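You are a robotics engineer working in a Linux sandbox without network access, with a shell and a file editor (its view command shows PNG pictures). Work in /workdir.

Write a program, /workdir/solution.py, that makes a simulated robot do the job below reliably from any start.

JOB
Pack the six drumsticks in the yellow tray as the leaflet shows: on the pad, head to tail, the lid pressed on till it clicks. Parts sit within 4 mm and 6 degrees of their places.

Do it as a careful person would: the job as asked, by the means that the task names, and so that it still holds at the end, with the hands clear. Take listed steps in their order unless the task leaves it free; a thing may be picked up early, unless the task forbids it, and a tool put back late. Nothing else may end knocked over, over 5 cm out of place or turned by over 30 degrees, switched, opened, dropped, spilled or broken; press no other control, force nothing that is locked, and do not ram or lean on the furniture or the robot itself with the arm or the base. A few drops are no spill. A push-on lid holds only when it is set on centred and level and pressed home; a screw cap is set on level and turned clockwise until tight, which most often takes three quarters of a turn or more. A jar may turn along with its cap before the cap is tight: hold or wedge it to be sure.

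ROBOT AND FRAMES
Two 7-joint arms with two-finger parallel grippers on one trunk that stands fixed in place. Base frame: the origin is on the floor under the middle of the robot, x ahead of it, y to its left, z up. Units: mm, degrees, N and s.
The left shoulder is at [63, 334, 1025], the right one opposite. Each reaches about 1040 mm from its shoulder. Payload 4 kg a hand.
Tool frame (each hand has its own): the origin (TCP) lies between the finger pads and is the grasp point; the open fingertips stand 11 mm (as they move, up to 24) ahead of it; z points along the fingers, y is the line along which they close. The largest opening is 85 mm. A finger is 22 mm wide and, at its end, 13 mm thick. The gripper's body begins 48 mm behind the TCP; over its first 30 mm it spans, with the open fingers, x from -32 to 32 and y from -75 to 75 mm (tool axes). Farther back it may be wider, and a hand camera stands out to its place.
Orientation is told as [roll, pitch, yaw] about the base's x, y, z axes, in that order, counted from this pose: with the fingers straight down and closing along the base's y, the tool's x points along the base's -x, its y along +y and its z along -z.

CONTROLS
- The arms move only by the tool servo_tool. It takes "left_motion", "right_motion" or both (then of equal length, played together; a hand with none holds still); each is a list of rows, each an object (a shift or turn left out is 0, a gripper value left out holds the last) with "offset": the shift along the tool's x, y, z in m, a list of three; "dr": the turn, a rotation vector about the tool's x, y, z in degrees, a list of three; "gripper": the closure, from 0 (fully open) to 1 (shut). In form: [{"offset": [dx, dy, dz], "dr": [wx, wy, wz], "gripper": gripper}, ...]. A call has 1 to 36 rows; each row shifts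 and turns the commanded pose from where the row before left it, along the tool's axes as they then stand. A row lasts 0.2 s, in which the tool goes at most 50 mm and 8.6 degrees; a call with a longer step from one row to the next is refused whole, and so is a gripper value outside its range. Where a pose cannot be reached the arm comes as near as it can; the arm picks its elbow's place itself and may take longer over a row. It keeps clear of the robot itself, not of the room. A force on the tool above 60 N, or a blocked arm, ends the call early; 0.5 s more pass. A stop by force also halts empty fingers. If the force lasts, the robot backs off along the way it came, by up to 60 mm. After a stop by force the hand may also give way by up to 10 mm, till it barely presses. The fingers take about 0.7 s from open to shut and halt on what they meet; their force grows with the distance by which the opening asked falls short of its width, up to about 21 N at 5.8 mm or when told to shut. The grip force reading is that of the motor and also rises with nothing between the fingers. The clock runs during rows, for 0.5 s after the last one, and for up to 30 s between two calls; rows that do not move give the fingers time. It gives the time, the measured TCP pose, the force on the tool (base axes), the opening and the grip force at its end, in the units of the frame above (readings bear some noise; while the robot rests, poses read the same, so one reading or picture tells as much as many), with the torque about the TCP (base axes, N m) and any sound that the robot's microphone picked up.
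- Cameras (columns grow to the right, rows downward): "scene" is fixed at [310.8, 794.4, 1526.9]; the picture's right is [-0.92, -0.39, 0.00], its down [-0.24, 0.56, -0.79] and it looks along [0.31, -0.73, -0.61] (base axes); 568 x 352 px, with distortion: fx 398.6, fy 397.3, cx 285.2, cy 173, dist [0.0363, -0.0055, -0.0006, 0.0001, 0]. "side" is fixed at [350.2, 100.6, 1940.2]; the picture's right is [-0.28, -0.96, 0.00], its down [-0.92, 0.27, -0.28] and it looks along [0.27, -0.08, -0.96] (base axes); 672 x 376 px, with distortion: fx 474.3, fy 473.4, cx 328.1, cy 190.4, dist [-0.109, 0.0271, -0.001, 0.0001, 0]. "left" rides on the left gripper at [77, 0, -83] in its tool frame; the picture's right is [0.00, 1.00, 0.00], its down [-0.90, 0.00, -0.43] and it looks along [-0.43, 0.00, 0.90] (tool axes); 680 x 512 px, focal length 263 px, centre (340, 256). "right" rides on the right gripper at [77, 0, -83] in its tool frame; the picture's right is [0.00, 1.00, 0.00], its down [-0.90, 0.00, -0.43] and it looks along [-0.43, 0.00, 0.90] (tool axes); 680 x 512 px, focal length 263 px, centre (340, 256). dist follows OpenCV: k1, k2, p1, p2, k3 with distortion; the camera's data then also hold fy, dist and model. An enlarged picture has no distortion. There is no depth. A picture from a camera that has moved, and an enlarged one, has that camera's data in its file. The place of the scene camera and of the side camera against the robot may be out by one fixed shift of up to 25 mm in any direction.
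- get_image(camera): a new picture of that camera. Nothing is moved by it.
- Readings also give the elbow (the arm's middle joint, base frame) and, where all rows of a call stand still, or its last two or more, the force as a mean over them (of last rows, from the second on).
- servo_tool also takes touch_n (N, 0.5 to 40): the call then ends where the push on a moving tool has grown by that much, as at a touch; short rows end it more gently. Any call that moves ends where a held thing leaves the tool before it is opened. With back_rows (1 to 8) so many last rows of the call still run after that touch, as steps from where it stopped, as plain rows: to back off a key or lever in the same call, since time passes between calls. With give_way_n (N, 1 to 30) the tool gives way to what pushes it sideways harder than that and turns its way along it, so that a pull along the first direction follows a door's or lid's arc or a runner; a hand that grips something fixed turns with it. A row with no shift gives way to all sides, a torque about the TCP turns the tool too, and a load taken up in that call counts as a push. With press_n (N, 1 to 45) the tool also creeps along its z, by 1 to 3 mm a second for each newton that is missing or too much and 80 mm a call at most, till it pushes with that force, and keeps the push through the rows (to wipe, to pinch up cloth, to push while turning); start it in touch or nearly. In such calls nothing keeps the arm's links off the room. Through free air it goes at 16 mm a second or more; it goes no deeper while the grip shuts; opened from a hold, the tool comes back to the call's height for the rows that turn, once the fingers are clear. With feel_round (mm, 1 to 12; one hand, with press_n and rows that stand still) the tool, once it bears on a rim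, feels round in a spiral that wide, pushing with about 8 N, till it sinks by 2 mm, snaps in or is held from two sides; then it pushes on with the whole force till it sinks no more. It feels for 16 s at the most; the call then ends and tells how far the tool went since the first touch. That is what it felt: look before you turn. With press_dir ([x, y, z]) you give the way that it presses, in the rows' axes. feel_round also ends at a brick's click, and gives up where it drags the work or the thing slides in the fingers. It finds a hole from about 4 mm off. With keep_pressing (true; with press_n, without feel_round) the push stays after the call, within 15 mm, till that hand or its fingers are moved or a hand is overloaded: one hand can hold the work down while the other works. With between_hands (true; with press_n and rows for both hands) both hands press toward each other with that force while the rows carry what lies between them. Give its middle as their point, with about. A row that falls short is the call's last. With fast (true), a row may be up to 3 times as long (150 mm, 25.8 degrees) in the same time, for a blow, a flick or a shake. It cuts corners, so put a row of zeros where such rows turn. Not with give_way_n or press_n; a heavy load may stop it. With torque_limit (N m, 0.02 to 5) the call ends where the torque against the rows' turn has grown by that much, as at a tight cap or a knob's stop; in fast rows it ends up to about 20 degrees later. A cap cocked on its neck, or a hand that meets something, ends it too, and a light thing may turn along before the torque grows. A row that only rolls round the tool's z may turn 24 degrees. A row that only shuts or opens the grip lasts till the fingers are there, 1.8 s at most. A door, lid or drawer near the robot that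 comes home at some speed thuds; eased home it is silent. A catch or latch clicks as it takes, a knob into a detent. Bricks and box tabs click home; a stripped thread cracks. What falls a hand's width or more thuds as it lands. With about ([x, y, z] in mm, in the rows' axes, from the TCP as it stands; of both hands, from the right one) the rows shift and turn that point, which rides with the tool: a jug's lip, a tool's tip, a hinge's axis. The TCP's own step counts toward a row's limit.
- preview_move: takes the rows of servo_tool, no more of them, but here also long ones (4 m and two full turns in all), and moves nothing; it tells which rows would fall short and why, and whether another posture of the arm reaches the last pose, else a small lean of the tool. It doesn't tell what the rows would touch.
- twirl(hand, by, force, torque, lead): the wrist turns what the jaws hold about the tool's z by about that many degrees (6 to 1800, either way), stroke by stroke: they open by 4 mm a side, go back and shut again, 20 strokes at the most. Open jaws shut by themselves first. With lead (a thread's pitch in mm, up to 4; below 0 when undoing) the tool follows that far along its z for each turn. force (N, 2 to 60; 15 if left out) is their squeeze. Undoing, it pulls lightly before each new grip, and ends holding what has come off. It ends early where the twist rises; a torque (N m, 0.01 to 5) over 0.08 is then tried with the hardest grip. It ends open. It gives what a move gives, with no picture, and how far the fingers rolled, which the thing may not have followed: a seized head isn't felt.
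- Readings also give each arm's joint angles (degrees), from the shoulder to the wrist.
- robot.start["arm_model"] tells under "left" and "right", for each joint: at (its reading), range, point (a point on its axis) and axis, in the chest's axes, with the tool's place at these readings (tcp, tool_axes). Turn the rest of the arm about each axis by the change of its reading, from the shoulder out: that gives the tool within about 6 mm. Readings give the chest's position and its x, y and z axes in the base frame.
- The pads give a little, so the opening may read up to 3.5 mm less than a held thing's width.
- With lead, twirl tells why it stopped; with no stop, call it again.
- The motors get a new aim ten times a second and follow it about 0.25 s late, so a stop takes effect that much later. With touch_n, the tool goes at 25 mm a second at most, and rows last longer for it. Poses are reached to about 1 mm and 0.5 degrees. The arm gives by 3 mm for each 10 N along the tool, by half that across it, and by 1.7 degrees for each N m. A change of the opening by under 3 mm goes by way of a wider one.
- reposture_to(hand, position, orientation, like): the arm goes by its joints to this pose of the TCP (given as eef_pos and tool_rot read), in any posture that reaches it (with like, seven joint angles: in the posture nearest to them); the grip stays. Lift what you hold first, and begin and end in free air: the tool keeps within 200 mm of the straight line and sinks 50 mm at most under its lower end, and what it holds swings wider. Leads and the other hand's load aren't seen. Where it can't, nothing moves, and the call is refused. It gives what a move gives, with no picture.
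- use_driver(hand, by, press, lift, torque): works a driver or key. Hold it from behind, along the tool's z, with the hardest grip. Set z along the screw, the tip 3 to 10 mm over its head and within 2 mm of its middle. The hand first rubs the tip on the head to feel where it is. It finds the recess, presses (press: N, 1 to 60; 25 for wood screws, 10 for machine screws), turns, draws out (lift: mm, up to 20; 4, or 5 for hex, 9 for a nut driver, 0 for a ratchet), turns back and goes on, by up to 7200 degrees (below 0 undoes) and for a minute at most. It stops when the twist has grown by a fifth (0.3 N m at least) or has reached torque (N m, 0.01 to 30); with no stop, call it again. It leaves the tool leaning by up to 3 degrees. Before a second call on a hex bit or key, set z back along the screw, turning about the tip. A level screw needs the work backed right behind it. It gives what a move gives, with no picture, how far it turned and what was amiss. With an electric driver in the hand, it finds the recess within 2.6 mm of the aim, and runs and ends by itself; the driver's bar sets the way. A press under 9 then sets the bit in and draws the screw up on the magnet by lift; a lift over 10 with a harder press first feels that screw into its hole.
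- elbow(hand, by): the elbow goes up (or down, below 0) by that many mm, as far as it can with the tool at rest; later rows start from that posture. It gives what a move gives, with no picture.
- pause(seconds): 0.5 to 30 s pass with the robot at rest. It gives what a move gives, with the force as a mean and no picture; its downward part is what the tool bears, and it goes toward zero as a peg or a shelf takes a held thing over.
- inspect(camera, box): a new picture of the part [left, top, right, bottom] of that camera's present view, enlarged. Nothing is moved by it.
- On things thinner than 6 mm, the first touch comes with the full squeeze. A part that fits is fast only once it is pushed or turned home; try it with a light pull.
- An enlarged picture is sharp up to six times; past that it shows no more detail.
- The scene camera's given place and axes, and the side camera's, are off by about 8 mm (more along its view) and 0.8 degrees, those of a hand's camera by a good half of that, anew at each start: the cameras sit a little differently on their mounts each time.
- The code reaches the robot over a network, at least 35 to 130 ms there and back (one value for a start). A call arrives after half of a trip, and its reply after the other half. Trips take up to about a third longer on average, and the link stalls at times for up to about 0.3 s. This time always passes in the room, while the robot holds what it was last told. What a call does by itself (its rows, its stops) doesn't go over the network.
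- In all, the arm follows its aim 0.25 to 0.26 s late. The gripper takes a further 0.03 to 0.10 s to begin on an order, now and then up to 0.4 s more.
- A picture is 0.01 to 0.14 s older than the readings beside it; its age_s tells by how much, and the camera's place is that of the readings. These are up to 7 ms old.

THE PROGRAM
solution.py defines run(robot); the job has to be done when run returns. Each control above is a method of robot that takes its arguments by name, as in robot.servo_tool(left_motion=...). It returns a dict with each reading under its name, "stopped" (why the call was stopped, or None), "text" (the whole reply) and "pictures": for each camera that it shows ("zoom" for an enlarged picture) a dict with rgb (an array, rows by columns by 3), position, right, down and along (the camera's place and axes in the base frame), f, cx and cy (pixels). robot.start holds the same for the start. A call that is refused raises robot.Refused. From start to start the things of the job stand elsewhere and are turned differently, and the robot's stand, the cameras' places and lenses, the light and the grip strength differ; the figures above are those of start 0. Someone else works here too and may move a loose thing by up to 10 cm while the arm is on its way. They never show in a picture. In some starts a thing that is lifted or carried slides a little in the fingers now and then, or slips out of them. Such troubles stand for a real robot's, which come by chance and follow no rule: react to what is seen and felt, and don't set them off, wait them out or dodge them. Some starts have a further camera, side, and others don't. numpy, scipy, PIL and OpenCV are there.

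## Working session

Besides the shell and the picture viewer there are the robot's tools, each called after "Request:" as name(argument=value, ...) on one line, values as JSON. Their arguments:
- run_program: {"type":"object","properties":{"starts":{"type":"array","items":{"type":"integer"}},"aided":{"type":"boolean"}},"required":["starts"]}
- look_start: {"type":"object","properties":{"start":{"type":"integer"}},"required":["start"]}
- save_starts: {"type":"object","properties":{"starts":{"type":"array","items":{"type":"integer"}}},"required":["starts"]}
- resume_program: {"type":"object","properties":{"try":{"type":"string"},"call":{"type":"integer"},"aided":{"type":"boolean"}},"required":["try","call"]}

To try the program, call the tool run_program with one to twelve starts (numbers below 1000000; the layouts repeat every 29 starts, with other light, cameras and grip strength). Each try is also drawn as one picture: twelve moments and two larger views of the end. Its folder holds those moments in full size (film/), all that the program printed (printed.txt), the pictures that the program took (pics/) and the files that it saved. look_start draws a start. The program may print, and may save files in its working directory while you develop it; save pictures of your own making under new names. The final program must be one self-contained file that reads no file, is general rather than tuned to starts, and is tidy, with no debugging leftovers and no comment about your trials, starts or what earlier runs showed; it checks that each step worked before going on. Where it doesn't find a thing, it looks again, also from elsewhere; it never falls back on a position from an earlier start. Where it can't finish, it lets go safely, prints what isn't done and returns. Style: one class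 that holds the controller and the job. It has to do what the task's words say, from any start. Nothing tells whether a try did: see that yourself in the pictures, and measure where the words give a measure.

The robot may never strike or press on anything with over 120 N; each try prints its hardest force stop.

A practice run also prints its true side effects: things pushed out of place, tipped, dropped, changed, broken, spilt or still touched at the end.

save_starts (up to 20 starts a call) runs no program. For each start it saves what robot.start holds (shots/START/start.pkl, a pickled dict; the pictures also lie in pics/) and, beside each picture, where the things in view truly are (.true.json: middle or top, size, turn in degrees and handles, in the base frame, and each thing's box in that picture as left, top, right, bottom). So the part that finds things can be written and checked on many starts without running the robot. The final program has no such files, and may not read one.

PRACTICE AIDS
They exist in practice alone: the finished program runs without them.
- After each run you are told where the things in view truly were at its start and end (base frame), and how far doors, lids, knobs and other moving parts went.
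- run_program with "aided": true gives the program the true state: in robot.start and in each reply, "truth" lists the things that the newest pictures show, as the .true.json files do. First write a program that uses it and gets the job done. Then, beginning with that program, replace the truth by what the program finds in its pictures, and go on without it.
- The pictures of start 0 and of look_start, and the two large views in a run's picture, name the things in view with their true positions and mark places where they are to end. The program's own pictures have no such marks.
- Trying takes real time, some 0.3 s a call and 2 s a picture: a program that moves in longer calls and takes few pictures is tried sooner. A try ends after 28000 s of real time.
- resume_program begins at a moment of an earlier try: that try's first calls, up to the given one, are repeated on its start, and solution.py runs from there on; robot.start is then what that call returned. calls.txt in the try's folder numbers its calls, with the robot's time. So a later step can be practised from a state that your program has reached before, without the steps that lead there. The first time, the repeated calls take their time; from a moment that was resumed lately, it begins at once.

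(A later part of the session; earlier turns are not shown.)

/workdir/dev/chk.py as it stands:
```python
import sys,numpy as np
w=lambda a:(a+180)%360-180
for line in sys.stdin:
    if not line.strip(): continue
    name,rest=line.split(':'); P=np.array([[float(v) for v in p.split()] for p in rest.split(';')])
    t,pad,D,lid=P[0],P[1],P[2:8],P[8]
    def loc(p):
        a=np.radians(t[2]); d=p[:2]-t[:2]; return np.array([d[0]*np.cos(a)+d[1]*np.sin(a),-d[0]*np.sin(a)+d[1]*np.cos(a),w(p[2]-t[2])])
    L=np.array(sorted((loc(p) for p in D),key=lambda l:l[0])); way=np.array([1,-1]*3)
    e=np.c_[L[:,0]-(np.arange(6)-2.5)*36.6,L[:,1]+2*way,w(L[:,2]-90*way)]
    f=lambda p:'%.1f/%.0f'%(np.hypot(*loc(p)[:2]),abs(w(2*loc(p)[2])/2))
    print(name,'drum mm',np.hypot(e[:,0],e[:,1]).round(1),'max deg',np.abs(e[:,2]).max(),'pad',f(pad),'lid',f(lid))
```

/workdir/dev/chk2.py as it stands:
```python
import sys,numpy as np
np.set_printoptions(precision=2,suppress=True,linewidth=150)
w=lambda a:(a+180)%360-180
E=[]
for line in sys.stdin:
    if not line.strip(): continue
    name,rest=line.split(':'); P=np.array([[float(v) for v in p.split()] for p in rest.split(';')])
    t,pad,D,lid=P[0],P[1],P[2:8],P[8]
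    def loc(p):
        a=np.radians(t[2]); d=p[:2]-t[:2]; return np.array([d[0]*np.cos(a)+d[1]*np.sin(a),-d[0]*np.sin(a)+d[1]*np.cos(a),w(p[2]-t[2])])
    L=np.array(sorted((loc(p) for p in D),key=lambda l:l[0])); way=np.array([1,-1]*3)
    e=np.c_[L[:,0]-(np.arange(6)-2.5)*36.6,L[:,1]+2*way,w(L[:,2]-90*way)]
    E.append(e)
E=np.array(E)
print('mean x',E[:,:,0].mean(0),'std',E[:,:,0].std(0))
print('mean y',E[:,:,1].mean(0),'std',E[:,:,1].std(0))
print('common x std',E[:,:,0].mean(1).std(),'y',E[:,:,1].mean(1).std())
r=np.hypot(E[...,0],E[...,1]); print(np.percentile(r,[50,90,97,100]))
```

```bash
cd /workdir && grep -n "tolerance" dev/sol.py; python - <<'E'
import ast,re
s=open('/workdir/dev/sol.py').read(); t=ast.parse(s)
names=[n.name for n in ast.walk(t) if isinstance(n,ast.FunctionDef)]+[x.id for n in t.body if isinstance(n,ast.Assign) for tg in n.targets for x in ast.walk(tg) if isinstance(x,ast.Name)]
print('unused:',[n for n in names if len(re.findall(r'\b%s\b'%n,s))<2])
attrs=set(re.findall(r'self\.(\w+)',s)); print('attrs once:',[a for a in attrs if len(re.findall(r'\b%s\b'%a,s))<2])
print('max line',max(map(len,s.split('\n'))))
E
python -m pyflakes dev/sol.py 2>&1 | head -5; sed -n 148,192p dev/sol.py
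```

```text
160:                  spare=4, opening=65, pitches=range(-35, 36, 5), rolls=[0], tolerance=(2.3, 2.2)),
163:                        tolerance=(2.9, 3.5)),
165:                  pitches=range(-20, 21, 5), rolls=range(-6, 7, 2), tolerance=(3.9, 3)),
940:        distance, angle = PARTS[kind].tolerance
unused: ['__init__']
attrs once: []
max line 110
python3.13: No module named pyflakes

# What the fingertips keep off: they may touch a floor, but pass a little over all else.
SURFACES = {'tray': slab((*TRAY[:2], TRAY[2] + 1), TRAY_FLOOR), 'pad': slab(PAD),
            'lid': slab((*LID[:2], 40)), 'drumstick': SKIN.reshape(-1, 3) + 2.7 * UP,
            'ground': slab((110, 140, 4))}

# For each part: its bounding box; the points where the fingers may hold it, the best first; its
# width there; how far the fingertips go past such a point, and by how much less they may; the
# opening they come with; the leans that the grasp allows; and the distance and angle from its
# place beyond which the part is set again.
PARTS = {
    'pad': Record(size=PAD, holds=[(x, 0, 1.5) for x in (0, 30, -30, 60, -60)], width=56, bite=4.5,
                  spare=4, opening=65, pitches=range(-35, 36, 5), rolls=[0], tolerance=(2.3, 2.2)),
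    'drumstick': Record(size=(125, 46, 36), holds=[(-31, 0, 18.3)], width=45.5, bite=2.5, spare=6,
                        opening=62, pitches=range(-35, 36, 5), rolls=range(-40, 41, 5),
                        tolerance=(2.9, 3.5)),
    'lid': Record(size=LID, holds=[(0, 0, 42)], width=46, bite=5, spare=0, opening=66,
                  pitches=range(-20, 21, 5), rolls=range(-6, 7, 2), tolerance=(3.9, 3)),
}

# The leaflet's steps, each with its place in the tray's frame: the pad, three drumsticks one
# way, three the other way between them, and the lid.
STEPS = [Record(kind='pad', place=flat(0, 0, 4, 0)),
         *(Record(kind='drumstick', place=flat(36.6 * (slot - 2.5), -2 * way, TRAY_FLOOR, 90 * way))
           for slot, way in ((0, 1), (2, 1), (4, 1), (1, -1), (3, -1), (5, -1))),
         Record(kind='lid', place=flat(0, 0, 24, 0))]

COUNTER_HEIGHTS = np.arange(750, 930, 25)   # the heights at which the tray is sought at first
FALLEN_HEIGHTS = (4, 18, 32)                # those over the counter at which a lost part is sought
SIGHT = 480              # things farther from under the camera look too small to be told apart
LIFT = 60                # parts are carried this far over their places
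CLOSE = 12               # the height of the last aim before a part goes in
SQUEEZE = 15             # the fingers are told to close by this much more than a part's width
STRADDLE = 64            # the opening with which the fingertips come down to slide the pad
NARROW = 8               # the opening with which they push the tray
STANDOFF = 4             # and the room that they leave beside its wall before and after
SNUG = 2.3               # a part just put in is set again, up to twice, if it lies farther off
CREEP = 0.6              # a drumstick that is let go settles this far towards its knob,
DRIFT = 0.1              # and slips towards its head by this share of the height that it sinks
RIGHTING = 60            # one move rolls a drumstick back by up to this angle
RELAY = 45               # the cost of setting a part down on the way and taking it anew
PUSH = 150               # the cost of pushing the tray away from a drumstick

# Weights of a picture's channels (yellow, white, red, warm, bright) that fall off at an edge.
YELLOW_EDGE, WHITE_EDGE, RED_EDGE = np.eye(5)[:3]
```

```bash
cd /workdir && python - <<'E'
s=open('dev/sol.py').read()
old="""# opening they come with; the leans that the grasp allows; and the distance and angle from its
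# place beyond which the part is set again.
"""
new="""# opening they come with; the leans that the grasp allows; and the distance and angle from its
# place beyond which the part is set again. The lid is in its place when it clicks.
"""
assert old in s; s=s.replace(old,new)
old="rolls=range(-6, 7, 2), tolerance=(3.9, 3)),"
assert old in s; s=s.replace(old,"rolls=range(-6, 7, 2)),")
old="SNUG = 2.3               # a part just put in is set again, up to twice, if it lies farther off\n"
assert old in s
s=s.replace(old,"SNUG = 2.3               # the closer tolerance for a part just put in, at its first two tries\n")
open('dev/sol.py','w').write(s)
E
cp dev/sol.py solution.py; cp dev/sol.py dev/final_048.py; python -c "import solution"; grep -n "open(\|pickle\|truth\|import " solution.py
```

```text
8:from collections import Counter
9:from itertools import product
10:from types import SimpleNamespace as Record
12:import cv2
13:import numpy as np
14:from numpy.linalg import inv, norm
15:from scipy import ndimage
16:from scipy.interpolate import PchipInterpolator
17:from scipy.optimize import least_squares, linear_sum_assignment
18:from scipy.spatial.transform import Rotation
```

Request:
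run_program(starts=[1089,1090,1091,1092,1093,1094,1095,1096,1097,1098,1099,1100])

```text
start 1089: the program ran to its end; ended at 455 s after 321 calls; force stops 0; side effects: none; picture: runs/048_start1089/film.png
truly, at the start (base frame, mm): yellow meat tray middle [641.0, 58.0, 855.0], turned -74.0 degrees; white soaker pad middle [607.0, 375.0, 859.0], turned -90.0 degrees; chicken drumstick middle [626.0, -157.0, 862.0], turned 7.0 degrees; chicken drumstick middle [624.0, -245.0, 862.0], turned -12.0 degrees; chicken drumstick middle [760.0, -415.0, 858.0], turned -2.0 degrees; chicken drumstick middle [760.0, -159.0, 862.0], turned -174.0 degrees; chicken drumstick middle [758.0, -247.0, 862.0], turned 9.0 degrees; chicken drumstick middle [759.0, -334.0, 862.0], turned -6.0 degrees; clear pack lid middle [742.0, 375.0, 867.0], turned -90.0 degrees; blue parts tray middle [692.0, 375.0, 849.0], turned -90.0 degrees
truly, at the end (base frame, mm): yellow meat tray middle [642.0, 58.0, 855.0], turned -74.0 degrees; white soaker pad middle [641.0, 57.0, 845.0], turned -74.0 degrees; chicken drumstick middle [650.0, 42.0, 865.0], turned -164.0 degrees; chicken drumstick middle [668.0, -30.0, 865.0], turned -164.0 degrees; chicken drumstick middle [616.0, 147.0, 865.0], turned 15.0 degrees; chicken drumstick middle [628.0, 111.0, 865.0], turned -164.0 degrees; chicken drumstick middle [634.0, 74.0, 865.0], turned 16.0 degrees; chicken drumstick middle [655.0, 4.0, 865.0], turned 15.0 degrees; clear pack lid middle [642.0, 58.0, 887.0], turned 106.0 degrees; blue parts tray middle [692.0, 375.0, 849.0], turned -90.0 degrees; steel chicken tray middle [692.0, -245.0, 846.0], turned -90.0 degrees
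Part 7, a drumstick, is not in its place yet.
Six drumsticks are packed on the pad and the lid has clicked.

start 1090: the program ran to its end; ended at 352 s after 240 calls; force stops 0; side effects: none; picture: runs/048_start1090/film.png
truly, at the start (base frame, mm): yellow meat tray middle [569.0, 5.0, 855.0], turned -87.0 degrees; white soaker pad middle [554.0, 356.0, 859.0], turned -86.0 degrees; chicken drumstick middle [576.0, -207.0, 862.0], turned 7.0 degrees; chicken drumstick middle [574.0, -295.0, 862.0], turned -12.0 degrees; chicken drumstick middle [578.0, -382.0, 862.0], turned 176.0 degrees; chicken drumstick middle [708.0, -80.0, 858.0], turned 85.0 degrees; chicken drumstick middle [708.0, -297.0, 862.0], turned 9.0 degrees; chicken drumstick middle [605.0, -510.0, 858.0], turned -165.0 degrees; clear pack lid middle [689.0, 366.0, 867.0], turned -86.0 degrees; steel chicken tray middle [642.0, -295.0, 846.0], turned -90.0 degrees; blue parts tray middle [639.0, 362.0, 849.0], turned -86.0 degrees
truly, at the end (base frame, mm): yellow meat tray middle [569.0, 5.0, 855.0], turned -87.0 degrees; white soaker pad middle [568.0, 5.0, 845.0], turned -88.0 degrees; chicken drumstick middle [565.0, 23.0, 865.0], turned 3.0 degrees; chicken drumstick middle [569.0, 59.0, 865.0], turned -178.0 degrees; chicken drumstick middle [574.0, -85.0, 865.0], turned -177.0 degrees; chicken drumstick middle [570.0, -13.0, 865.0], turned -177.0 degrees; chicken drumstick middle [569.0, -50.0, 865.0], turned 2.0 degrees; chicken drumstick middle [564.0, 96.0, 865.0], turned 2.0 degrees; clear pack lid middle [569.0, 5.0, 887.0], turned 93.0 degrees; blue parts tray middle [639.0, 362.0, 849.0], turned -86.0 degrees; steel chicken tray middle [642.0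, -295.0, 846.0], turned -90.0 degrees
truly, parts that move: bucket handle turns from 93 (shut) to -93 (open) degrees: 93 at the start, 93 to 93 on the way, 93 at the end
Six drumsticks are packed on the pad and the lid has clicked.

start 1091: the program ran to its end; ended at 452 s after 312 calls; force stops 0; side effects: none; picture: runs/048_start1091/film.png
truly, at the start (base frame, mm): yellow meat tray middle [641.0, 125.0, 855.0], turned -117.0 degrees; white soaker pad middle [565.0, 457.0, 859.0], turned -83.0 degrees; chicken drumstick middle [576.0, -107.0, 862.0], turned 7.0 degrees; chicken drumstick middle [574.0, -195.0, 862.0], turned -12.0 degrees; chicken drumstick middle [578.0, -282.0, 862.0], turned 176.0 degrees; chicken drumstick middle [710.0, -109.0, 862.0], turned -174.0 degrees; chicken drumstick middle [708.0, -197.0, 862.0], turned 9.0 degrees; chicken drumstick middle [709.0, -284.0, 862.0], turned -6.0 degrees; clear pack lid middle [699.0, 474.0, 867.0], turned -83.0 degrees; steel chicken tray middle [642.0, -195.0, 846.0], turned -90.0 degrees; blue parts tray middle [649.0, 468.0, 849.0], turned -83.0 degrees
truly, at the end (base frame, mm): yellow meat tray middle [641.0, 124.0, 855.0], turned -117.0 degrees; white soaker pad middle [641.0, 124.0, 845.0], turned -117.0 degrees; chicken drumstick middle [667.0, 173.0, 865.0], turned 152.0 degrees; chicken drumstick middle [681.0, 207.0, 865.0], turned -27.0 degrees; chicken drumstick middle [616.0, 76.0, 865.0], turned -27.0 degrees; chicken drumstick middle [634.0, 107.0, 865.0], turned 153.0 degrees; chicken drumstick middle [647.0, 141.0, 865.0], turned -27.0 degrees; chicken drumstick middle [602.0, 42.0, 865.0], turned 153.0 degrees; clear pack lid middle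 [641.0, 124.0, 887.0], turned 63.0 degrees; blue parts tray middle [649.0, 468.0, 849.0], turned -83.0 degrees; steel chicken tray middle [642.0, -195.0, 846.0], turned -90.0 degrees
A drumstick has slipped out of the fingers.
Part 6, a drumstick, is not in its place yet.
Six drumsticks are packed on the pad and the lid has clicked.

start 1092: the program ran to its end; ended at 465 s after 317 calls; force stops 0; side effects: none; picture: runs/048_start1092/film.png
truly, at the start (base frame, mm): yellow meat tray middle [632.0, 32.0, 855.0], turned 2.0 degrees; white soaker pad middle [557.0, 325.0, 859.0], turned -90.0 degrees; chicken drumstick middle [530.0, -110.0, 858.0], turned 176.0 degrees; chicken drumstick middle [545.0, -226.0, 862.0], turned -110.0 degrees; chicken drumstick middle [604.0, -517.0, 858.0], turned -19.0 degrees; chicken drumstick middle [710.0, -209.0, 862.0], turned -174.0 degrees; chicken drumstick middle [708.0, -297.0, 862.0], turned 9.0 degrees; chicken drumstick middle [709.0, -384.0, 862.0], turned -6.0 degrees; clear pack lid middle [692.0, 325.0, 867.0], turned -90.0 degrees; steel chicken tray middle [642.0, -295.0, 846.0], turned -90.0 degrees
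truly, at the end (base frame, mm): yellow meat tray middle [631.0, 31.0, 855.0], turned 2.0 degrees; white soaker pad middle [631.0, 32.0, 845.0], turned -178.0 degrees; chicken drumstick middle [723.0, 35.0, 865.0], turned -88.0 degrees; chicken drumstick middle [613.0, 30.0, 865.0], turned 92.0 degrees; chicken drumstick middle [684.0, 30.0, 865.0], turned 90.0 degrees; chicken drumstick middle [648.0, 33.0, 865.0], turned -88.0 degrees; chicken drumstick middle [540.0, 25.0, 865.0], turned 92.0 degrees; chicken drumstick middle [575.0, 30.0, 865.0], turned -88.0 degrees; clear pack lid middle [631.0, 31.0, 887.0], turned 2.0 degrees; blue parts tray middle [642.0, 325.0, 849.0], turned -90.0 degrees; steel chicken tray middle [642.0, -295.0, 846.0], turned -90.0 degrees
truly, parts that move: bucket handle turns from 93 (shut) to -93 (open) degrees: 93 at the start, 93 to 93 on the way, 93 at the end
Part 5, a drumstick, is not in its place yet.
A drumstick has slipped out of the fingers.
Part 5, a drumstick, is not in its place yet.
Part 7, a drumstick, is not in its place yet.
Six drumsticks are packed on the pad and the lid has clicked.

start 1093: the program ran to its end; ended at 411 s after 308 calls; force stops 0; side effects: none; picture: runs/048_start1093/film.png
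truly, at the start (base frame, mm): yellow meat tray middle [681.0, 9.0, 855.0], turned 24.0 degrees; white soaker pad middle [607.0, 325.0, 859.0], turned -90.0 degrees; chicken drumstick middle [626.0, -207.0, 862.0], turned 7.0 degrees; chicken drumstick middle [610.0, -333.0, 862.0], turned -144.0 degrees; chicken drumstick middle [716.0, -491.0, 858.0], turned -8.0 degrees; chicken drumstick middle [760.0, -209.0, 862.0], turned -174.0 degrees; chicken drumstick middle [758.0, -297.0, 862.0], turned 9.0 degrees; chicken drumstick middle [759.0, -384.0, 862.0], turned -6.0 degrees; clear pack lid middle [742.0, 325.0, 867.0], turned -90.0 degrees
truly, at the end (base frame, mm): yellow meat tray middle [683.0, 10.0, 855.0], turned 23.0 degrees; white soaker pad middle [682.0, 10.0, 845.0], turned 23.0 degrees; chicken drumstick middle [766.0, 49.0, 865.0], turned -66.0 degrees; chicken drumstick middle [600.0, -29.0, 865.0], turned 113.0 degrees; chicken drumstick middle [668.0, 0.0, 865.0], turned 114.0 degrees; chicken drumstick middle [633.0, -11.0, 865.0], turned -67.0 degrees; chicken drumstick middle [734.0, 29.0, 865.0], turned 113.0 degrees; chicken drumstick middle [699.0, 17.0, 865.0], turned -67.0 degrees; clear pack lid middle [683.0, 10.0, 887.0], turned -157.0 degrees; blue parts tray middle [692.0, 325.0, 849.0], turned -90.0 degrees; steel chicken tray middle [692.0, -295.0, 846.0], turned -90.0 degrees
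Part 2, a drumstick, is not in its place yet.
Part 6, a drumstick, is not in its place yet.
Six drumsticks are packed on the pad and the lid has clicked.

start 1094: the program ran to its end; ended at 521 s after 385 calls; force stops 0; side effects: none; picture: runs/048_start1094/film.png
truly, at the start (base frame, mm): yellow meat tray middle [625.0, -40.0, 855.0], turned 19.0 degrees; white soaker pad middle [557.0, 306.0, 859.0], turned -86.0 degrees; chicken drumstick middle [576.0, -257.0, 862.0], turned 7.0 degrees; chicken drumstick middle [574.0, -345.0, 862.0], turned -12.0 degrees; chicken drumstick middle [578.0, -432.0, 862.0], turned 176.0 degrees; chicken drumstick middle [710.0, -259.0, 862.0], turned -174.0 degrees; chicken drumstick middle [708.0, -347.0, 862.0], turned 9.0 degrees; chicken drumstick middle [600.0, -546.0, 858.0], turned -49.0 degrees; clear pack lid middle [692.0, 316.0, 867.0], turned -86.0 degrees; steel chicken tray middle [642.0, -345.0, 846.0], turned -90.0 degrees
truly, at the end (base frame, mm): yellow meat tray middle [623.0, -41.0, 855.0], turned 19.0 degrees; white soaker pad middle [624.0, -41.0, 845.0], turned -161.0 degrees; chicken drumstick middle [641.0, -35.0, 865.0], turned -71.0 degrees; chicken drumstick middle [571.0, -56.0, 865.0], turned -70.0 degrees; chicken drumstick middle [606.0, -50.0, 865.0], turned 109.0 degrees; chicken drumstick middle [709.0, -11.0, 865.0], turned -71.0 degrees; chicken drumstick middle [537.0, -72.0, 865.0], turned 109.0 degrees; chicken drumstick middle [676.0, -23.0, 865.0], turned 109.0 degrees; clear pack lid middle [623.0, -41.0, 887.0], turned 20.0 degrees; steel chicken tray middle [642.0, -345.0, 846.0], turned -90.0 degrees; blue parts tray middle [642.0, 312.0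, 849.0], turned -86.0 degrees
A pad has slipped out of the fingers.
Part 1, a pad, is not in its place yet.
Part 2, a drumstick, is not in its place yet.
Part 6, a drumstick, is not in its place yet.
Part 7, a drumstick, is not in its place yet.
Six drumsticks are packed on the pad and the lid has clicked.

start 1095: the program ran to its end; ended at 401 s after 299 calls; force stops 0; side effects: none; picture: runs/048_start1095/film.png
truly, at the start (base frame, mm): yellow meat tray middle [643.0, 27.0, 855.0], turned -79.0 degrees; white soaker pad middle [607.0, 325.0, 859.0], turned -90.0 degrees; chicken drumstick middle [603.0, -534.0, 858.0], turned -39.0 degrees; chicken drumstick middle [624.0, -295.0, 862.0], turned -12.0 degrees; chicken drumstick middle [628.0, -382.0, 862.0], turned 176.0 degrees; chicken drumstick middle [760.0, -209.0, 862.0], turned -174.0 degrees; chicken drumstick middle [758.0, -297.0, 862.0], turned 9.0 degrees; chicken drumstick middle [759.0, -384.0, 862.0], turned -6.0 degrees; clear pack lid middle [742.0, 325.0, 867.0], turned -90.0 degrees; blue parts tray middle [692.0, 325.0, 849.0], turned -90.0 degrees; steel chicken tray middle [692.0, -295.0, 846.0], turned -90.0 degrees
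truly, at the end (base frame, mm): yellow meat tray middle [643.0, 26.0, 855.0], turned -79.0 degrees; white soaker pad middle [643.0, 26.0, 845.0], turned -79.0 degrees; chicken drumstick middle [647.0, 8.0, 865.0], turned -169.0 degrees; chicken drumstick middle [651.0, -28.0, 865.0], turned 11.0 degrees; chicken drumstick middle [661.0, -64.0, 865.0], turned -169.0 degrees; chicken drumstick middle [633.0, 79.0, 865.0], turned -169.0 degrees; chicken drumstick middle [637.0, 43.0, 865.0], turned 11.0 degrees; chicken drumstick middle [623.0, 115.0, 865.0], turned 11.0 degrees; clear pack lid middle [643.0, 26.0, 887.0], turned -79.0 degrees; blue parts tray middle [692.0, 325.0, 849.0], turned -90.0 degrees; steel chicken tray middle [692.0, -295.0, 846.0], turned -90.0 degrees
Part 2, a drumstick, is not in its place yet.
Six drumsticks are packed on the pad and the lid has clicked.

start 1096: the program ran to its end; ended at 376 s after 268 calls; force stops 0; side effects: none; picture: runs/048_start1096/film.png
truly, at the start (base frame, mm): yellow meat tray middle [627.0, 216.0, 855.0], turned -12.0 degrees; white soaker pad middle [561.0, 499.0, 859.0], turned -91.0 degrees; chicken drumstick middle [674.0, 35.0, 858.0], turned -32.0 degrees; chicken drumstick middle [574.0, -145.0, 862.0], turned -12.0 degrees; chicken drumstick middle [578.0, -232.0, 862.0], turned 176.0 degrees; chicken drumstick middle [710.0, -59.0, 862.0], turned -174.0 degrees; chicken drumstick middle [708.0, -147.0, 862.0], turned 9.0 degrees; chicken drumstick middle [709.0, -234.0, 862.0], turned -6.0 degrees; clear pack lid middle [696.0, 496.0, 867.0], turned -91.0 degrees; steel chicken tray middle [642.0, -145.0, 846.0], turned -90.0 degrees
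truly, at the end (base frame, mm): yellow meat tray middle [627.0, 216.0, 855.0], turned -12.0 degrees; white soaker pad middle [628.0, 215.0, 845.0], turned -12.0 degrees; chicken drumstick middle [574.0, 230.0, 865.0], turned -102.0 degrees; chicken drumstick middle [717.0, 198.0, 865.0], turned -102.0 degrees; chicken drumstick middle [646.0, 215.0, 865.0], turned -102.0 degrees; chicken drumstick middle [680.0, 202.0, 865.0], turned 78.0 degrees; chicken drumstick middle [537.0, 232.0, 865.0], turned 78.0 degrees; chicken drumstick middle [608.0, 217.0, 865.0], turned 78.0 degrees; clear pack lid middle [627.0, 216.0, 887.0], turned 168.0 degrees; blue parts tray middle [646.0, 497.0, 849.0], turned -91.0 degrees
Part 2, a drumstick, is not in its place yet.
Six drumsticks are packed on the pad and the lid has clicked.

start 1097: the program ran to its end; ended at 421 s after 286 calls; force stops 0; side effects: none; picture: runs/048_start1097/film.png
truly, at the start (base frame, mm): yellow meat tray middle [639.0, 57.0, 855.0], turned -70.0 degrees; white soaker pad middle [557.0, 375.0, 859.0], turned -90.0 degrees; chicken drumstick middle [576.0, -157.0, 862.0], turned 7.0 degrees; chicken drumstick middle [574.0, -245.0, 862.0], turned -12.0 degrees; chicken drumstick middle [578.0, -332.0, 862.0], turned 176.0 degrees; chicken drumstick middle [710.0, -159.0, 862.0], turned -174.0 degrees; chicken drumstick middle [708.0, -247.0, 862.0], turned 9.0 degrees; chicken drumstick middle [610.0, -482.0, 858.0], turned -35.0 degrees; clear pack lid middle [692.0, 375.0, 867.0], turned -90.0 degrees; steel chicken tray middle [642.0, -245.0, 846.0], turned -90.0 degrees; blue parts tray middle [642.0, 375.0, 849.0], turned -90.0 degrees
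truly, at the end (base frame, mm): yellow meat tray middle [640.0, 56.0, 855.0], turned -70.0 degrees; white soaker pad middle [639.0, 56.0, 845.0], turned -70.0 degrees; chicken drumstick middle [622.0, 108.0, 865.0], turned -160.0 degrees; chicken drumstick middle [607.0, 142.0, 865.0], turned 20.0 degrees; chicken drumstick middle [673.0, -29.0, 865.0], turned -160.0 degrees; chicken drumstick middle [648.0, 39.0, 865.0], turned -160.0 degrees; chicken drumstick middle [656.0, 4.0, 865.0], turned 20.0 degrees; chicken drumstick middle [632.0, 73.0, 865.0], turned 20.0 degrees; clear pack lid middle [640.0, 56.0, 887.0], turned 110.0 degrees; blue parts tray middle [642.0, 375.0, 849.0], turned -90.0 degrees; steel chicken tray middle [642.0, -245.0, 846.0], turned -90.0 degrees
Part 6, a drumstick, is not in its place yet.
Six drumsticks are packed on the pad and the lid has clicked.

start 1098: the program ran to its end; ended at 415 s after 277 calls; force stops 0; side effects: none; picture: runs/048_start1098/film.png
truly, at the start (base frame, mm): yellow meat tray middle [621.0, 82.0, 855.0], turned 23.0 degrees; white soaker pad middle [557.0, 375.0, 859.0], turned -90.0 degrees; chicken drumstick middle [576.0, -157.0, 862.0], turned 7.0 degrees; chicken drumstick middle [574.0, -245.0, 862.0], turned -12.0 degrees; chicken drumstick middle [578.0, -332.0, 862.0], turned 176.0 degrees; chicken drumstick middle [710.0, -159.0, 862.0], turned -174.0 degrees; chicken drumstick middle [708.0, -247.0, 862.0], turned 9.0 degrees; chicken drumstick middle [709.0, -334.0, 862.0], turned -6.0 degrees; clear pack lid middle [692.0, 375.0, 867.0], turned -90.0 degrees; steel chicken tray middle [642.0, -245.0, 846.0], turned -90.0 degrees
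truly, at the end (base frame, mm): yellow meat tray middle [624.0, 85.0, 855.0], turned 23.0 degrees; white soaker pad middle [624.0, 85.0, 845.0], turned -157.0 degrees; chicken drumstick middle [675.0, 105.0, 865.0], turned 113.0 degrees; chicken drumstick middle [706.0, 124.0, 865.0], turned -67.0 degrees; chicken drumstick middle [541.0, 48.0, 865.0], turned 113.0 degrees; chicken drumstick middle [641.0, 93.0, 865.0], turned -67.0 degrees; chicken drumstick middle [573.0, 68.0, 865.0], turned -66.0 degrees; chicken drumstick middle [609.0, 75.0, 865.0], turned 113.0 degrees; clear pack lid middle [624.0, 85.0, 887.0], turned 24.0 degrees; blue parts tray middle [642.0, 375.0, 849.0], turned -90.0 degrees; steel chicken tray middle [642.0, -245.0, 846.0], turned -90.0 degrees
Part 6, a drumstick, is not in its place yet.
Six drumsticks are packed on the pad and the lid has clicked.

start 1099: the program ran to its end; ended at 466 s after 331 calls; force stops 0; side effects: none; picture: runs/048_start1099/film.png
truly, at the start (base frame, mm): yellow meat tray middle [667.0, 170.0, 855.0], turned 152.0 degrees; white soaker pad middle [607.0, 475.0, 859.0], turned -90.0 degrees; chicken drumstick middle [626.0, -57.0, 862.0], turned 7.0 degrees; chicken drumstick middle [624.0, -145.0, 862.0], turned -12.0 degrees; chicken drumstick middle [628.0, -232.0, 862.0], turned 176.0 degrees; chicken drumstick middle [760.0, -59.0, 862.0], turned -174.0 degrees; chicken drumstick middle [758.0, -147.0, 862.0], turned 9.0 degrees; chicken drumstick middle [759.0, -234.0, 862.0], turned -6.0 degrees; clear pack lid middle [742.0, 475.0, 867.0], turned -90.0 degrees
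truly, at the end (base frame, mm): yellow meat tray middle [669.0, 166.0, 855.0], turned 151.0 degrees; white soaker pad middle [669.0, 165.0, 845.0], turned -28.0 degrees; chicken drumstick middle [686.0, 158.0, 865.0], turned -119.0 degrees; chicken drumstick middle [718.0, 139.0, 865.0], turned 61.0 degrees; chicken drumstick middle [750.0, 123.0, 865.0], turned -118.0 degrees; chicken drumstick middle [621.0, 193.0, 865.0], turned -119.0 degrees; chicken drumstick middle [652.0, 172.0, 865.0], turned 61.0 degrees; chicken drumstick middle [588.0, 208.0, 865.0], turned 61.0 degrees; clear pack lid middle [669.0, 166.0, 887.0], turned 151.0 degrees; blue parts tray middle [692.0, 475.0, 849.0], turned -90.0 degrees
truly, parts that move: bucket handle turns from 93 (shut) to -93 (open) degrees: 93 at the start, 93 to 93 on the way, 93 at the end
Part 2, a drumstick, is not in its place yet.
Part 4, a drumstick, is not in its place yet.
A drumstick has slipped out of the fingers.
Six drumsticks are packed on the pad and the lid has clicked.

start 1100: the program ran to its end; ended at 488 s after 351 calls; force stops 0; side effects: none; picture: runs/048_start1100/film.png
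truly, at the start (base frame, mm): yellow meat tray middle [608.0, 53.0, 855.0], turned -4.0 degrees; white soaker pad middle [552.0, 344.0, 859.0], turned -91.0 degrees; chicken drumstick middle [576.0, -207.0, 862.0], turned 7.0 degrees; chicken drumstick middle [574.0, -295.0, 862.0], turned -12.0 degrees; chicken drumstick middle [591.0, -512.0, 858.0], turned -144.0 degrees; chicken drumstick middle [710.0, -209.0, 862.0], turned -174.0 degrees; chicken drumstick middle [708.0, -297.0, 862.0], turned 9.0 degrees; chicken drumstick middle [709.0, -384.0, 862.0], turned -6.0 degrees; clear pack lid middle [687.0, 342.0, 867.0], turned -91.0 degrees; steel chicken tray middle [642.0, -295.0, 846.0], turned -90.0 degrees
truly, at the end (base frame, mm): yellow meat tray middle [609.0, 50.0, 855.0], turned -4.0 degrees; white soaker pad middle [609.0, 51.0, 845.0], turned -4.0 degrees; chicken drumstick middle [700.0, 43.0, 865.0], turned -94.0 degrees; chicken drumstick middle [664.0, 45.0, 865.0], turned 85.0 degrees; chicken drumstick middle [554.0, 54.0, 865.0], turned -94.0 degrees; chicken drumstick middle [627.0, 49.0, 865.0], turned -95.0 degrees; chicken drumstick middle [518.0, 54.0, 865.0], turned 86.0 degrees; chicken drumstick middle [591.0, 49.0, 865.0], turned 86.0 degrees; clear pack lid middle [609.0, 50.0, 887.0], turned 176.0 degrees; blue parts tray middle [637.0, 343.0, 849.0], turned -91.0 degrees; steel chicken tray middle [642.0, -295.0, 846.0], turned -90.0 degrees
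truly, parts that move: bucket handle turns from 93 (shut) to -93 (open) degrees: 93 at the start, 93 to 93 on the way, 93 at the end
A pad has slipped out of the fingers.
Part 1, a pad, is not in its place yet.
Part 1, a pad, is not in its place yet.
Part 7, a drumstick, is not in its place yet.
Part 5, a drumstick, is not in its place yet.
Six drumsticks are packed on the pad and the lid has clicked.
```

```bash
cd /workdir && cat > dev/r048.txt <<'E'
1089: 642 58 -74;641 57 -74;650 42 -164;668 -30 -164;616 147 15;628 111 -164;634 74 16;655 4 15;642 58 106
1090: 569 5 -87;568 5 -88;565 23 3;569 59 -178;574 -85 -177;570 -13 -177;569 -50 2;564 96 2;569 5 93
1091: 641 124 -117;641 124 -117;667 173 152;681 207 -27;616 76 -27;634 107 153;647 141 -27;602 42 153;641 124 63
1092: 631 31 2;631 32 -178;723 35 -88;613 30 92;684 30 90;648 33 -88;540 25 92;575 30 -88;631 31 2
1093: 683 10 23;682 10 23;766 49 -66;600 -29 113;668 0 114;633 -11 -67;734 29 113;699 17 -67;683 10 -157
1094: 623 -41 19;624 -41 -161;641 -35 -71;571 -56 -70;606 -50 109;709 -11 -71;537 -72 109;676 -23 109;623 -41 20
1095: 643 26 -79;643 26 -79;647 8 -169;651 -28 11;661 -64 -169;633 79 -169;637 43 11;623 115 11;643 26 -79
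1096: 627 216 -12;628 215 -12;574 230 -102;717 198 -102;646 215 -102;680 202 78;537 232 78;608 217 78;627 216 168
1097: 640 56 -70;639 56 -70;622 108 -160;607 142 20;673 -29 -160;648 39 -160;656 4 20;632 73 20;640 56 110
1098: 624 85 23;624 85 -157;675 105 113;706 124 -67;541 48 113;641 93 -67;573 68 -66;609 75 113;624 85 24
1099: 669 166 151;669 165 -28;686 158 -119;718 139 61;750 123 -118;621 193 -119;652 172 61;588 208 61;669 166 151
1100: 609 50 -4;609 51 -4;700 43 -94;664 45 85;554 54 -94;627 49 -95;518 54 86;591 49 86;609 50 176
E
python dev/chk.py < dev/r048.txt; python dev/chk2.py < dev/r048.txt; cmp solution.py runs/048_start1100/solution.py && echo same
```

```text
1089 drum mm [2.  0.9 1.5 1.5 0.7 1.3] max deg 1.0 pad 1.4/0 lid 0.0/0
1090 drum mm [1.8 1.3 1.1 2.  0.9 2.2] max deg 1.0 pad 1.0/1 lid 0.0/0
1091 drum mm [0.6 1.2 0.6 0.5 1.7 0.9] max deg 1.0 pad 0.0/0 lid 0.0/0
1092 drum mm [0.9 1.5 1.7 1.4 2.1 1.3] max deg 2.0 pad 1.0/0 lid 0.0/0
1093 drum mm [1.5 1.9 1.5 2.  0.7 1.5] max deg 1.0 pad 1.0/0 lid 0.0/0
1094 drum mm [0.7 1.1 1.2 2.3 2.1 1.7] max deg 1.0 pad 1.0/0 lid 0.0/1
1095 drum mm [0.7 2.  0.8 1.5 0.6 1.5] max deg 0.0 pad 0.0/0 lid 0.0/0
1096 drum mm [1.1 0.7 1.1 1.1 0.7 0.9] max deg 0.0 pad 1.4/0 lid 0.0/0
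1097 drum mm [0.7 1.1 0.5 0.5 0.9 0.3] max deg 0.0 pad 1.0/0 lid 0.0/0
1098 drum mm [0.7 2.6 1.5 1.4 0.5 2. ] max deg 1.0 pad 0.0/0 lid 0.0/1
1099 drum mm [0.4 2.4 0.9 1.1 1.7 0.6] max deg 1.0 pad 1.0/1 lid 0.0/0
1100 drum mm [0.6 1.9 0.5 1.8 0.9 2.6] max deg 1.0 pad 1.0/0 lid 0.0/0
mean x [-0.03  0.16  0.13 -0.14 -0.19 -0.22] std [0.52 0.77 0.48 0.58 0.73 0.54]
mean y [ 0.06 -0.59 -0.46 -0.72  0.15 -0.55] std [0.95 1.33 0.89 1.18 1.   1.33]
common x std 0.2729010084558802 y 0.4577645476994607
[1.17 2.01 2.37 2.65]
same
```

Request:
run_program(starts=[1101,1102,1103,1104,1105,1106,1107,1108,1109])

```text
start 1101: the program ran to its end; ended at 782 s after 539 calls; force stops 0; side effects: none; picture: runs/049_start1101/film.png
truly, at the start (base frame, mm): yellow meat tray middle [687.0, 142.0, 855.0], turned -179.0 degrees; white soaker pad middle [607.0, 375.0, 859.0], turned -90.0 degrees; chicken drumstick middle [626.0, -157.0, 862.0], turned 7.0 degrees; chicken drumstick middle [624.0, -245.0, 862.0], turned -12.0 degrees; chicken drumstick middle [628.0, -332.0, 862.0], turned 176.0 degrees; chicken drumstick middle [760.0, -159.0, 862.0], turned -174.0 degrees; chicken drumstick middle [725.0, 8.0, 858.0], turned -178.0 degrees; chicken drumstick middle [692.0, -462.0, 858.0], turned -2.0 degrees; clear pack lid middle [742.0, 375.0, 867.0], turned -90.0 degrees; steel chicken tray middle [692.0, -245.0, 846.0], turned -90.0 degrees; blue parts tray middle [692.0, 375.0, 849.0], turned -90.0 degrees
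truly, at the end (base frame, mm): yellow meat tray middle [689.0, 142.0, 855.0], turned -180.0 degrees; white soaker pad middle [690.0, 142.0, 845.0], turned -180.0 degrees; chicken drumstick middle [669.0, 140.0, 865.0], turned 90.0 degrees; chicken drumstick middle [633.0, 145.0, 865.0], turned -90.0 degrees; chicken drumstick middle [707.0, 143.0, 865.0], turned -90.0 degrees; chicken drumstick middle [781.0, 145.0, 865.0], turned -90.0 degrees; chicken drumstick middle [744.0, 141.0, 865.0], turned 90.0 degrees; chicken drumstick middle [597.0, 140.0, 865.0], turned 87.0 degrees; clear pack lid middle [689.0, 142.0, 887.0], turned -179.0 degrees; blue parts tray middle [692.0, 375.0, 849.0], turned -90.0 degrees; steel chicken tray middle [692.0, -245.0, 846.0], turned -90.0 degrees
truly, parts that move: spray bottle trigger turns from 0 (shut) to 20 (open) degrees: -0 at the start, -0 to -0 on the way, -0 at the end
A drumstick has slipped out of the fingers.
Part 2, a drumstick, is not in its place yet.
A drumstick has slipped out of the fingers.
Part 3, a drumstick, is not in its place yet.
Part 3, a drumstick, is not in its place yet.
Part 6, a drumstick, is not in its place yet.
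Part 7, a drumstick, is not in its place yet.
A drumstick has slipped out of the fingers.
Part 4, a drumstick, is not in its place yet.
Part 7, a drumstick, is not in its place yet.
Part 7, a drumstick, is not in its place yet.
A drumstick has slipped out of the fingers.
Part 7, a drumstick, is not in its place yet.
Six drumsticks are packed on the pad and the lid has clicked.

start 1102: the program ran to its end; ended at 346 s after 239 calls; force stops 0; side effects: none; picture: runs/049_start1102/film.png
truly, at the start (base frame, mm): yellow meat tray middle [617.0, 26.0, 855.0], turned -38.0 degrees; white soaker pad middle [554.0, 358.0, 859.0], turned -88.0 degrees; chicken drumstick middle [576.0, -207.0, 862.0], turned 7.0 degrees; chicken drumstick middle [574.0, -295.0, 862.0], turned -12.0 degrees; chicken drumstick middle [578.0, -382.0, 862.0], turned 176.0 degrees; chicken drumstick middle [710.0, -209.0, 862.0], turned -174.0 degrees; chicken drumstick middle [708.0, -297.0, 862.0], turned 9.0 degrees; chicken drumstick middle [709.0, -384.0, 862.0], turned -6.0 degrees; clear pack lid middle [689.0, 363.0, 867.0], turned -88.0 degrees; steel chicken tray middle [642.0, -295.0, 846.0], turned -90.0 degrees; blue parts tray middle [639.0, 361.0, 849.0], turned -88.0 degrees
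truly, at the end (base frame, mm): yellow meat tray middle [617.0, 25.0, 855.0], turned -38.0 degrees; white soaker pad middle [617.0, 26.0, 845.0], turned -38.0 degrees; chicken drumstick middle [658.0, -12.0, 865.0], turned 52.0 degrees; chicken drumstick middle [576.0, 60.0, 865.0], turned -128.0 degrees; chicken drumstick middle [632.0, 15.0, 865.0], turned -128.0 degrees; chicken drumstick middle [688.0, -32.0, 865.0], turned -128.0 degrees; chicken drumstick middle [542.0, 79.0, 865.0], turned 52.0 degrees; chicken drumstick middle [600.0, 34.0, 865.0], turned 51.0 degrees; clear pack lid middle [617.0, 25.0, 887.0], turned 142.0 degrees; blue parts tray middle [639.0, 361.0, 849.0], turned -88.0 degrees; steel chicken tray middle [642.0, -295.0, 846.0], turned -90.0 degrees
Six drumsticks are packed on the pad and the lid has clicked.

start 1103: the program ran to its end; ended at 390 s after 251 calls; force stops 0; side effects: none; picture: runs/049_start1103/film.png
truly, at the start (base frame, mm): yellow meat tray middle [630.0, 102.0, 855.0], turned 119.0 degrees; white soaker pad middle [557.0, 425.0, 859.0], turned -90.0 degrees; chicken drumstick middle [592.0, -414.0, 858.0], turned -33.0 degrees; chicken drumstick middle [574.0, -195.0, 862.0], turned -12.0 degrees; chicken drumstick middle [578.0, -282.0, 862.0], turned 176.0 degrees; chicken drumstick middle [710.0, -109.0, 862.0], turned -174.0 degrees; chicken drumstick middle [708.0, -197.0, 862.0], turned 9.0 degrees; chicken drumstick middle [709.0, -284.0, 862.0], turned -6.0 degrees; clear pack lid middle [692.0, 425.0, 867.0], turned -90.0 degrees; steel chicken tray middle [642.0, -195.0, 846.0], turned -90.0 degrees
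truly, at the end (base frame, mm): yellow meat tray middle [630.0, 102.0, 855.0], turned 119.0 degrees; white soaker pad middle [630.0, 102.0, 845.0], turned -61.0 degrees; chicken drumstick middle [583.0, 179.0, 865.0], turned 29.0 degrees; chicken drumstick middle [605.0, 150.0, 865.0], turned -151.0 degrees; chicken drumstick middle [676.0, 23.0, 865.0], turned -150.0 degrees; chicken drumstick middle [640.0, 87.0, 865.0], turned -151.0 degrees; chicken drumstick middle [654.0, 53.0, 865.0], turned 29.0 degrees; chicken drumstick middle [619.0, 116.0, 865.0], turned 29.0 degrees; clear pack lid middle [630.0, 102.0, 887.0], turned 119.0 degrees; blue parts tray middle [642.0, 425.0, 849.0], turned -90.0 degrees; steel chicken tray middle [642.0, -195.0, 846.0], turned -90.0 degrees
Six drumsticks are packed on the pad and the lid has clicked.

start 1104: the program ran to its end; ended at 372 s after 269 calls; force stops 0; side effects: none; picture: runs/049_start1104/film.png
truly, at the start (base frame, mm): yellow meat tray middle [718.0, 96.0, 855.0], turned 85.0 degrees; white soaker pad middle [607.0, 375.0, 859.0], turned -90.0 degrees; chicken drumstick middle [626.0, -157.0, 862.0], turned 7.0 degrees; chicken drumstick middle [624.0, -245.0, 862.0], turned -12.0 degrees; chicken drumstick middle [628.0, -332.0, 862.0], turned 176.0 degrees; chicken drumstick middle [760.0, -159.0, 862.0], turned -174.0 degrees; chicken drumstick middle [758.0, -247.0, 862.0], turned 9.0 degrees; chicken drumstick middle [759.0, -423.0, 858.0], turned 15.0 degrees; clear pack lid middle [742.0, 375.0, 867.0], turned -90.0 degrees; blue parts tray middle [692.0, 375.0, 849.0], turned -90.0 degrees; steel chicken tray middle [692.0, -245.0, 846.0], turned -90.0 degrees
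truly, at the end (base frame, mm): yellow meat tray middle [718.0, 95.0, 855.0], turned 85.0 degrees; white soaker pad middle [717.0, 96.0, 845.0], turned -95.0 degrees; chicken drumstick middle [723.0, 188.0, 865.0], turned -5.0 degrees; chicken drumstick middle [718.0, 77.0, 865.0], turned 175.0 degrees; chicken drumstick middle [711.0, 5.0, 865.0], turned 175.0 degrees; chicken drumstick middle [725.0, 151.0, 865.0], turned 174.0 degrees; chicken drumstick middle [716.0, 113.0, 865.0], turned -5.0 degrees; chicken drumstick middle [712.0, 41.0, 865.0], turned -5.0 degrees; clear pack lid middle [718.0, 95.0, 887.0], turned -95.0 degrees; blue parts tray middle [692.0, 375.0, 849.0], turned -90.0 degrees; steel chicken tray middle [692.0, -245.0, 846.0], turned -90.0 degrees
Six drumsticks are packed on the pad and the lid has clicked.

start 1105: the program ran to its end; ended at 356 s after 262 calls; force stops 0; side effects: none; picture: runs/049_start1105/film.png
truly, at the start (base frame, mm): yellow meat tray middle [631.0, 29.0, 855.0], turned 134.0 degrees; white soaker pad middle [557.0, 325.0, 859.0], turned -90.0 degrees; chicken drumstick middle [561.0, -279.0, 862.0], turned 135.0 degrees; chicken drumstick middle [543.0, -504.0, 858.0], turned -170.0 degrees; chicken drumstick middle [578.0, -382.0, 862.0], turned 176.0 degrees; chicken drumstick middle [710.0, -209.0, 862.0], turned -174.0 degrees; chicken drumstick middle [708.0, -297.0, 862.0], turned 9.0 degrees; chicken drumstick middle [709.0, -384.0, 862.0], turned -6.0 degrees; clear pack lid middle [692.0, 325.0, 867.0], turned -90.0 degrees
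truly, at the end (base frame, mm): yellow meat tray middle [633.0, 26.0, 855.0], turned 134.0 degrees; white soaker pad middle [634.0, 26.0, 845.0], turned -47.0 degrees; chicken drumstick middle [567.0, 91.0, 865.0], turned 43.0 degrees; chicken drumstick middle [598.0, 67.0, 865.0], turned -137.0 degrees; chicken drumstick middle [648.0, 14.0, 865.0], turned -137.0 degrees; chicken drumstick middle [696.0, -38.0, 865.0], turned -136.0 degrees; chicken drumstick middle [669.0, -17.0, 865.0], turned 43.0 degrees; chicken drumstick middle [619.0, 38.0, 865.0], turned 43.0 degrees; clear pack lid middle [633.0, 26.0, 887.0], turned 134.0 degrees; blue parts tray middle [642.0, 325.0, 849.0], turned -90.0 degrees; steel chicken tray middle [642.0, -295.0, 846.0], turned -90.0 degrees
Part 5, a drumstick, is not in its place yet.
Six drumsticks are packed on the pad and the lid has clicked.

start 1106: the program ran to its end; ended at 327 s after 225 calls; force stops 0; side effects: none; picture: runs/049_start1106/film.png
truly, at the start (base frame, mm): yellow meat tray middle [573.0, -17.0, 855.0], turned -91.0 degrees; white soaker pad middle [553.0, 313.0, 859.0], turned -88.0 degrees; chicken drumstick middle [576.0, -207.0, 862.0], turned 7.0 degrees; chicken drumstick middle [574.0, -295.0, 862.0], turned -12.0 degrees; chicken drumstick middle [578.0, -382.0, 862.0], turned 176.0 degrees; chicken drumstick middle [710.0, -209.0, 862.0], turned -174.0 degrees; chicken drumstick middle [708.0, -297.0, 862.0], turned 9.0 degrees; chicken drumstick middle [709.0, -384.0, 862.0], turned -6.0 degrees; clear pack lid middle [687.0, 317.0, 867.0], turned -88.0 degrees; blue parts tray middle [637.0, 316.0, 849.0], turned -88.0 degrees
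truly, at the end (base frame, mm): yellow meat tray middle [574.0, -17.0, 855.0], turned -91.0 degrees; white soaker pad middle [574.0, -16.0, 845.0], turned -91.0 degrees; chicken drumstick middle [569.0, -73.0, 865.0], turned 0.0 degrees; chicken drumstick middle [577.0, 38.0, 865.0], turned 178.0 degrees; chicken drumstick middle [575.0, -35.0, 865.0], turned 178.0 degrees; chicken drumstick middle [573.0, -108.0, 865.0], turned 179.0 degrees; chicken drumstick middle [572.0, 2.0, 865.0], turned -2.0 degrees; chicken drumstick middle [572.0, 76.0, 865.0], turned -1.0 degrees; clear pack lid middle [574.0, -17.0, 887.0], turned 89.0 degrees; blue parts tray middle [637.0, 316.0, 849.0], turned -88.0 degrees; steel chicken tray middle [642.0, -295.0, 846.0], turned -90.0 degrees
Six drumsticks are packed on the pad and the lid has clicked.

start 1107: the program ran to its end; ended at 368 s after 269 calls; force stops 0; side effects: none; picture: runs/049_start1107/film.png
truly, at the start (base frame, mm): yellow meat tray middle [576.0, 8.0, 855.0], turned 99.0 degrees; white soaker pad middle [557.0, 325.0, 859.0], turned -90.0 degrees; chicken drumstick middle [576.0, -207.0, 862.0], turned 7.0 degrees; chicken drumstick middle [574.0, -295.0, 862.0], turned -12.0 degrees; chicken drumstick middle [578.0, -382.0, 862.0], turned 176.0 degrees; chicken drumstick middle [710.0, -209.0, 862.0], turned -174.0 degrees; chicken drumstick middle [708.0, -297.0, 862.0], turned 9.0 degrees; chicken drumstick middle [709.0, -384.0, 862.0], turned -6.0 degrees; clear pack lid middle [692.0, 325.0, 867.0], turned -90.0 degrees; steel chicken tray middle [642.0, -295.0, 846.0], turned -90.0 degrees; blue parts tray middle [642.0, 325.0, 849.0], turned -90.0 degrees
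truly, at the end (base frame, mm): yellow meat tray middle [576.0, 9.0, 855.0], turned 99.0 degrees; white soaker pad middle [575.0, 7.0, 845.0], turned -81.0 degrees; chicken drumstick middle [570.0, 64.0, 865.0], turned -171.0 degrees; chicken drumstick middle [582.0, -46.0, 865.0], turned 9.0 degrees; chicken drumstick middle [590.0, -82.0, 865.0], turned -171.0 degrees; chicken drumstick middle [581.0, -10.0, 865.0], turned -170.0 degrees; chicken drumstick middle [558.0, 98.0, 865.0], turned 9.0 degrees; chicken drumstick middle [570.0, 26.0, 865.0], turned 9.0 degrees; clear pack lid middle [576.0, 9.0, 887.0], turned 99.0 degrees; blue parts tray middle [642.0, 325.0, 849.0], turned -90.0 degrees; steel chicken tray middle [642.0, -295.0, 846.0], turned -90.0 degrees
Six drumsticks are packed on the pad and the lid has clicked.

start 1108: the program ran to its end; ended at 398 s after 269 calls; force stops 0; side effects: none; picture: runs/049_start1108/film.png
truly, at the start (base frame, mm): yellow meat tray middle [591.0, 130.0, 855.0], turned 168.0 degrees; white soaker pad middle [557.0, 425.0, 859.0], turned -90.0 degrees; chicken drumstick middle [576.0, -107.0, 862.0], turned 7.0 degrees; chicken drumstick middle [574.0, -195.0, 862.0], turned -12.0 degrees; chicken drumstick middle [578.0, -282.0, 862.0], turned 176.0 degrees; chicken drumstick middle [711.0, -192.0, 862.0], turned -81.0 degrees; chicken drumstick middle [630.0, -15.0, 858.0], turned 173.0 degrees; chicken drumstick middle [596.0, -403.0, 858.0], turned -17.0 degrees; clear pack lid middle [692.0, 425.0, 867.0], turned -90.0 degrees; steel chicken tray middle [642.0, -195.0, 846.0], turned -90.0 degrees; blue parts tray middle [642.0, 425.0, 849.0], turned -90.0 degrees
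truly, at the end (base frame, mm): yellow meat tray middle [591.0, 129.0, 855.0], turned 168.0 degrees; white soaker pad middle [590.0, 130.0, 845.0], turned -12.0 degrees; chicken drumstick middle [610.0, 127.0, 865.0], turned -101.0 degrees; chicken drumstick middle [644.0, 117.0, 865.0], turned 78.0 degrees; chicken drumstick middle [538.0, 141.0, 865.0], turned -102.0 degrees; chicken drumstick middle [573.0, 131.0, 865.0], turned 78.0 degrees; chicken drumstick middle [681.0, 111.0, 865.0], turned -102.0 degrees; chicken drumstick middle [500.0, 144.0, 865.0], turned 78.0 degrees; clear pack lid middle [591.0, 129.0, 887.0], turned 168.0 degrees; blue parts tray middle [642.0, 425.0, 849.0], turned -90.0 degrees; steel chicken tray middle [642.0, -195.0, 846.0], turned -90.0 degrees
Part 2, a drumstick, is not in its place yet.
Six drumsticks are packed on the pad and the lid has clicked.

start 1109: the program ran to its end; ended at 380 s after 266 calls; force stops 0; side effects: none; picture: runs/049_start1109/film.png
truly, at the start (base frame, mm): yellow meat tray middle [596.0, 95.0, 855.0], turned -2.0 degrees; white soaker pad middle [557.0, 475.0, 859.0], turned -90.0 degrees; chicken drumstick middle [568.0, -109.0, 862.0], turned -55.0 degrees; chicken drumstick middle [558.0, -353.0, 858.0], turned 175.0 degrees; chicken drumstick middle [578.0, -232.0, 862.0], turned 176.0 degrees; chicken drumstick middle [710.0, -59.0, 862.0], turned -174.0 degrees; chicken drumstick middle [716.0, -161.0, 862.0], turned -5.0 degrees; chicken drumstick middle [709.0, -234.0, 862.0], turned -6.0 degrees; clear pack lid middle [692.0, 475.0, 867.0], turned -90.0 degrees; steel chicken tray middle [642.0, -145.0, 846.0], turned -90.0 degrees
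truly, at the end (base frame, mm): yellow meat tray middle [596.0, 96.0, 855.0], turned -2.0 degrees; white soaker pad middle [595.0, 95.0, 845.0], turned 178.0 degrees; chicken drumstick middle [687.0, 93.0, 865.0], turned -92.0 degrees; chicken drumstick middle [577.0, 94.0, 865.0], turned 88.0 degrees; chicken drumstick middle [504.0, 96.0, 865.0], turned 88.0 degrees; chicken drumstick middle [613.0, 97.0, 865.0], turned -92.0 degrees; chicken drumstick middle [650.0, 93.0, 865.0], turned 88.0 degrees; chicken drumstick middle [541.0, 101.0, 865.0], turned -91.0 degrees; clear pack lid middle [596.0, 96.0, 887.0], turned 178.0 degrees; blue parts tray middle [642.0, 475.0, 849.0], turned -90.0 degrees; steel chicken tray middle [642.0, -145.0, 846.0], turned -90.0 degrees
Part 7, a drumstick, is not in its place yet.
Six drumsticks are packed on the pad and the lid has clicked.
```

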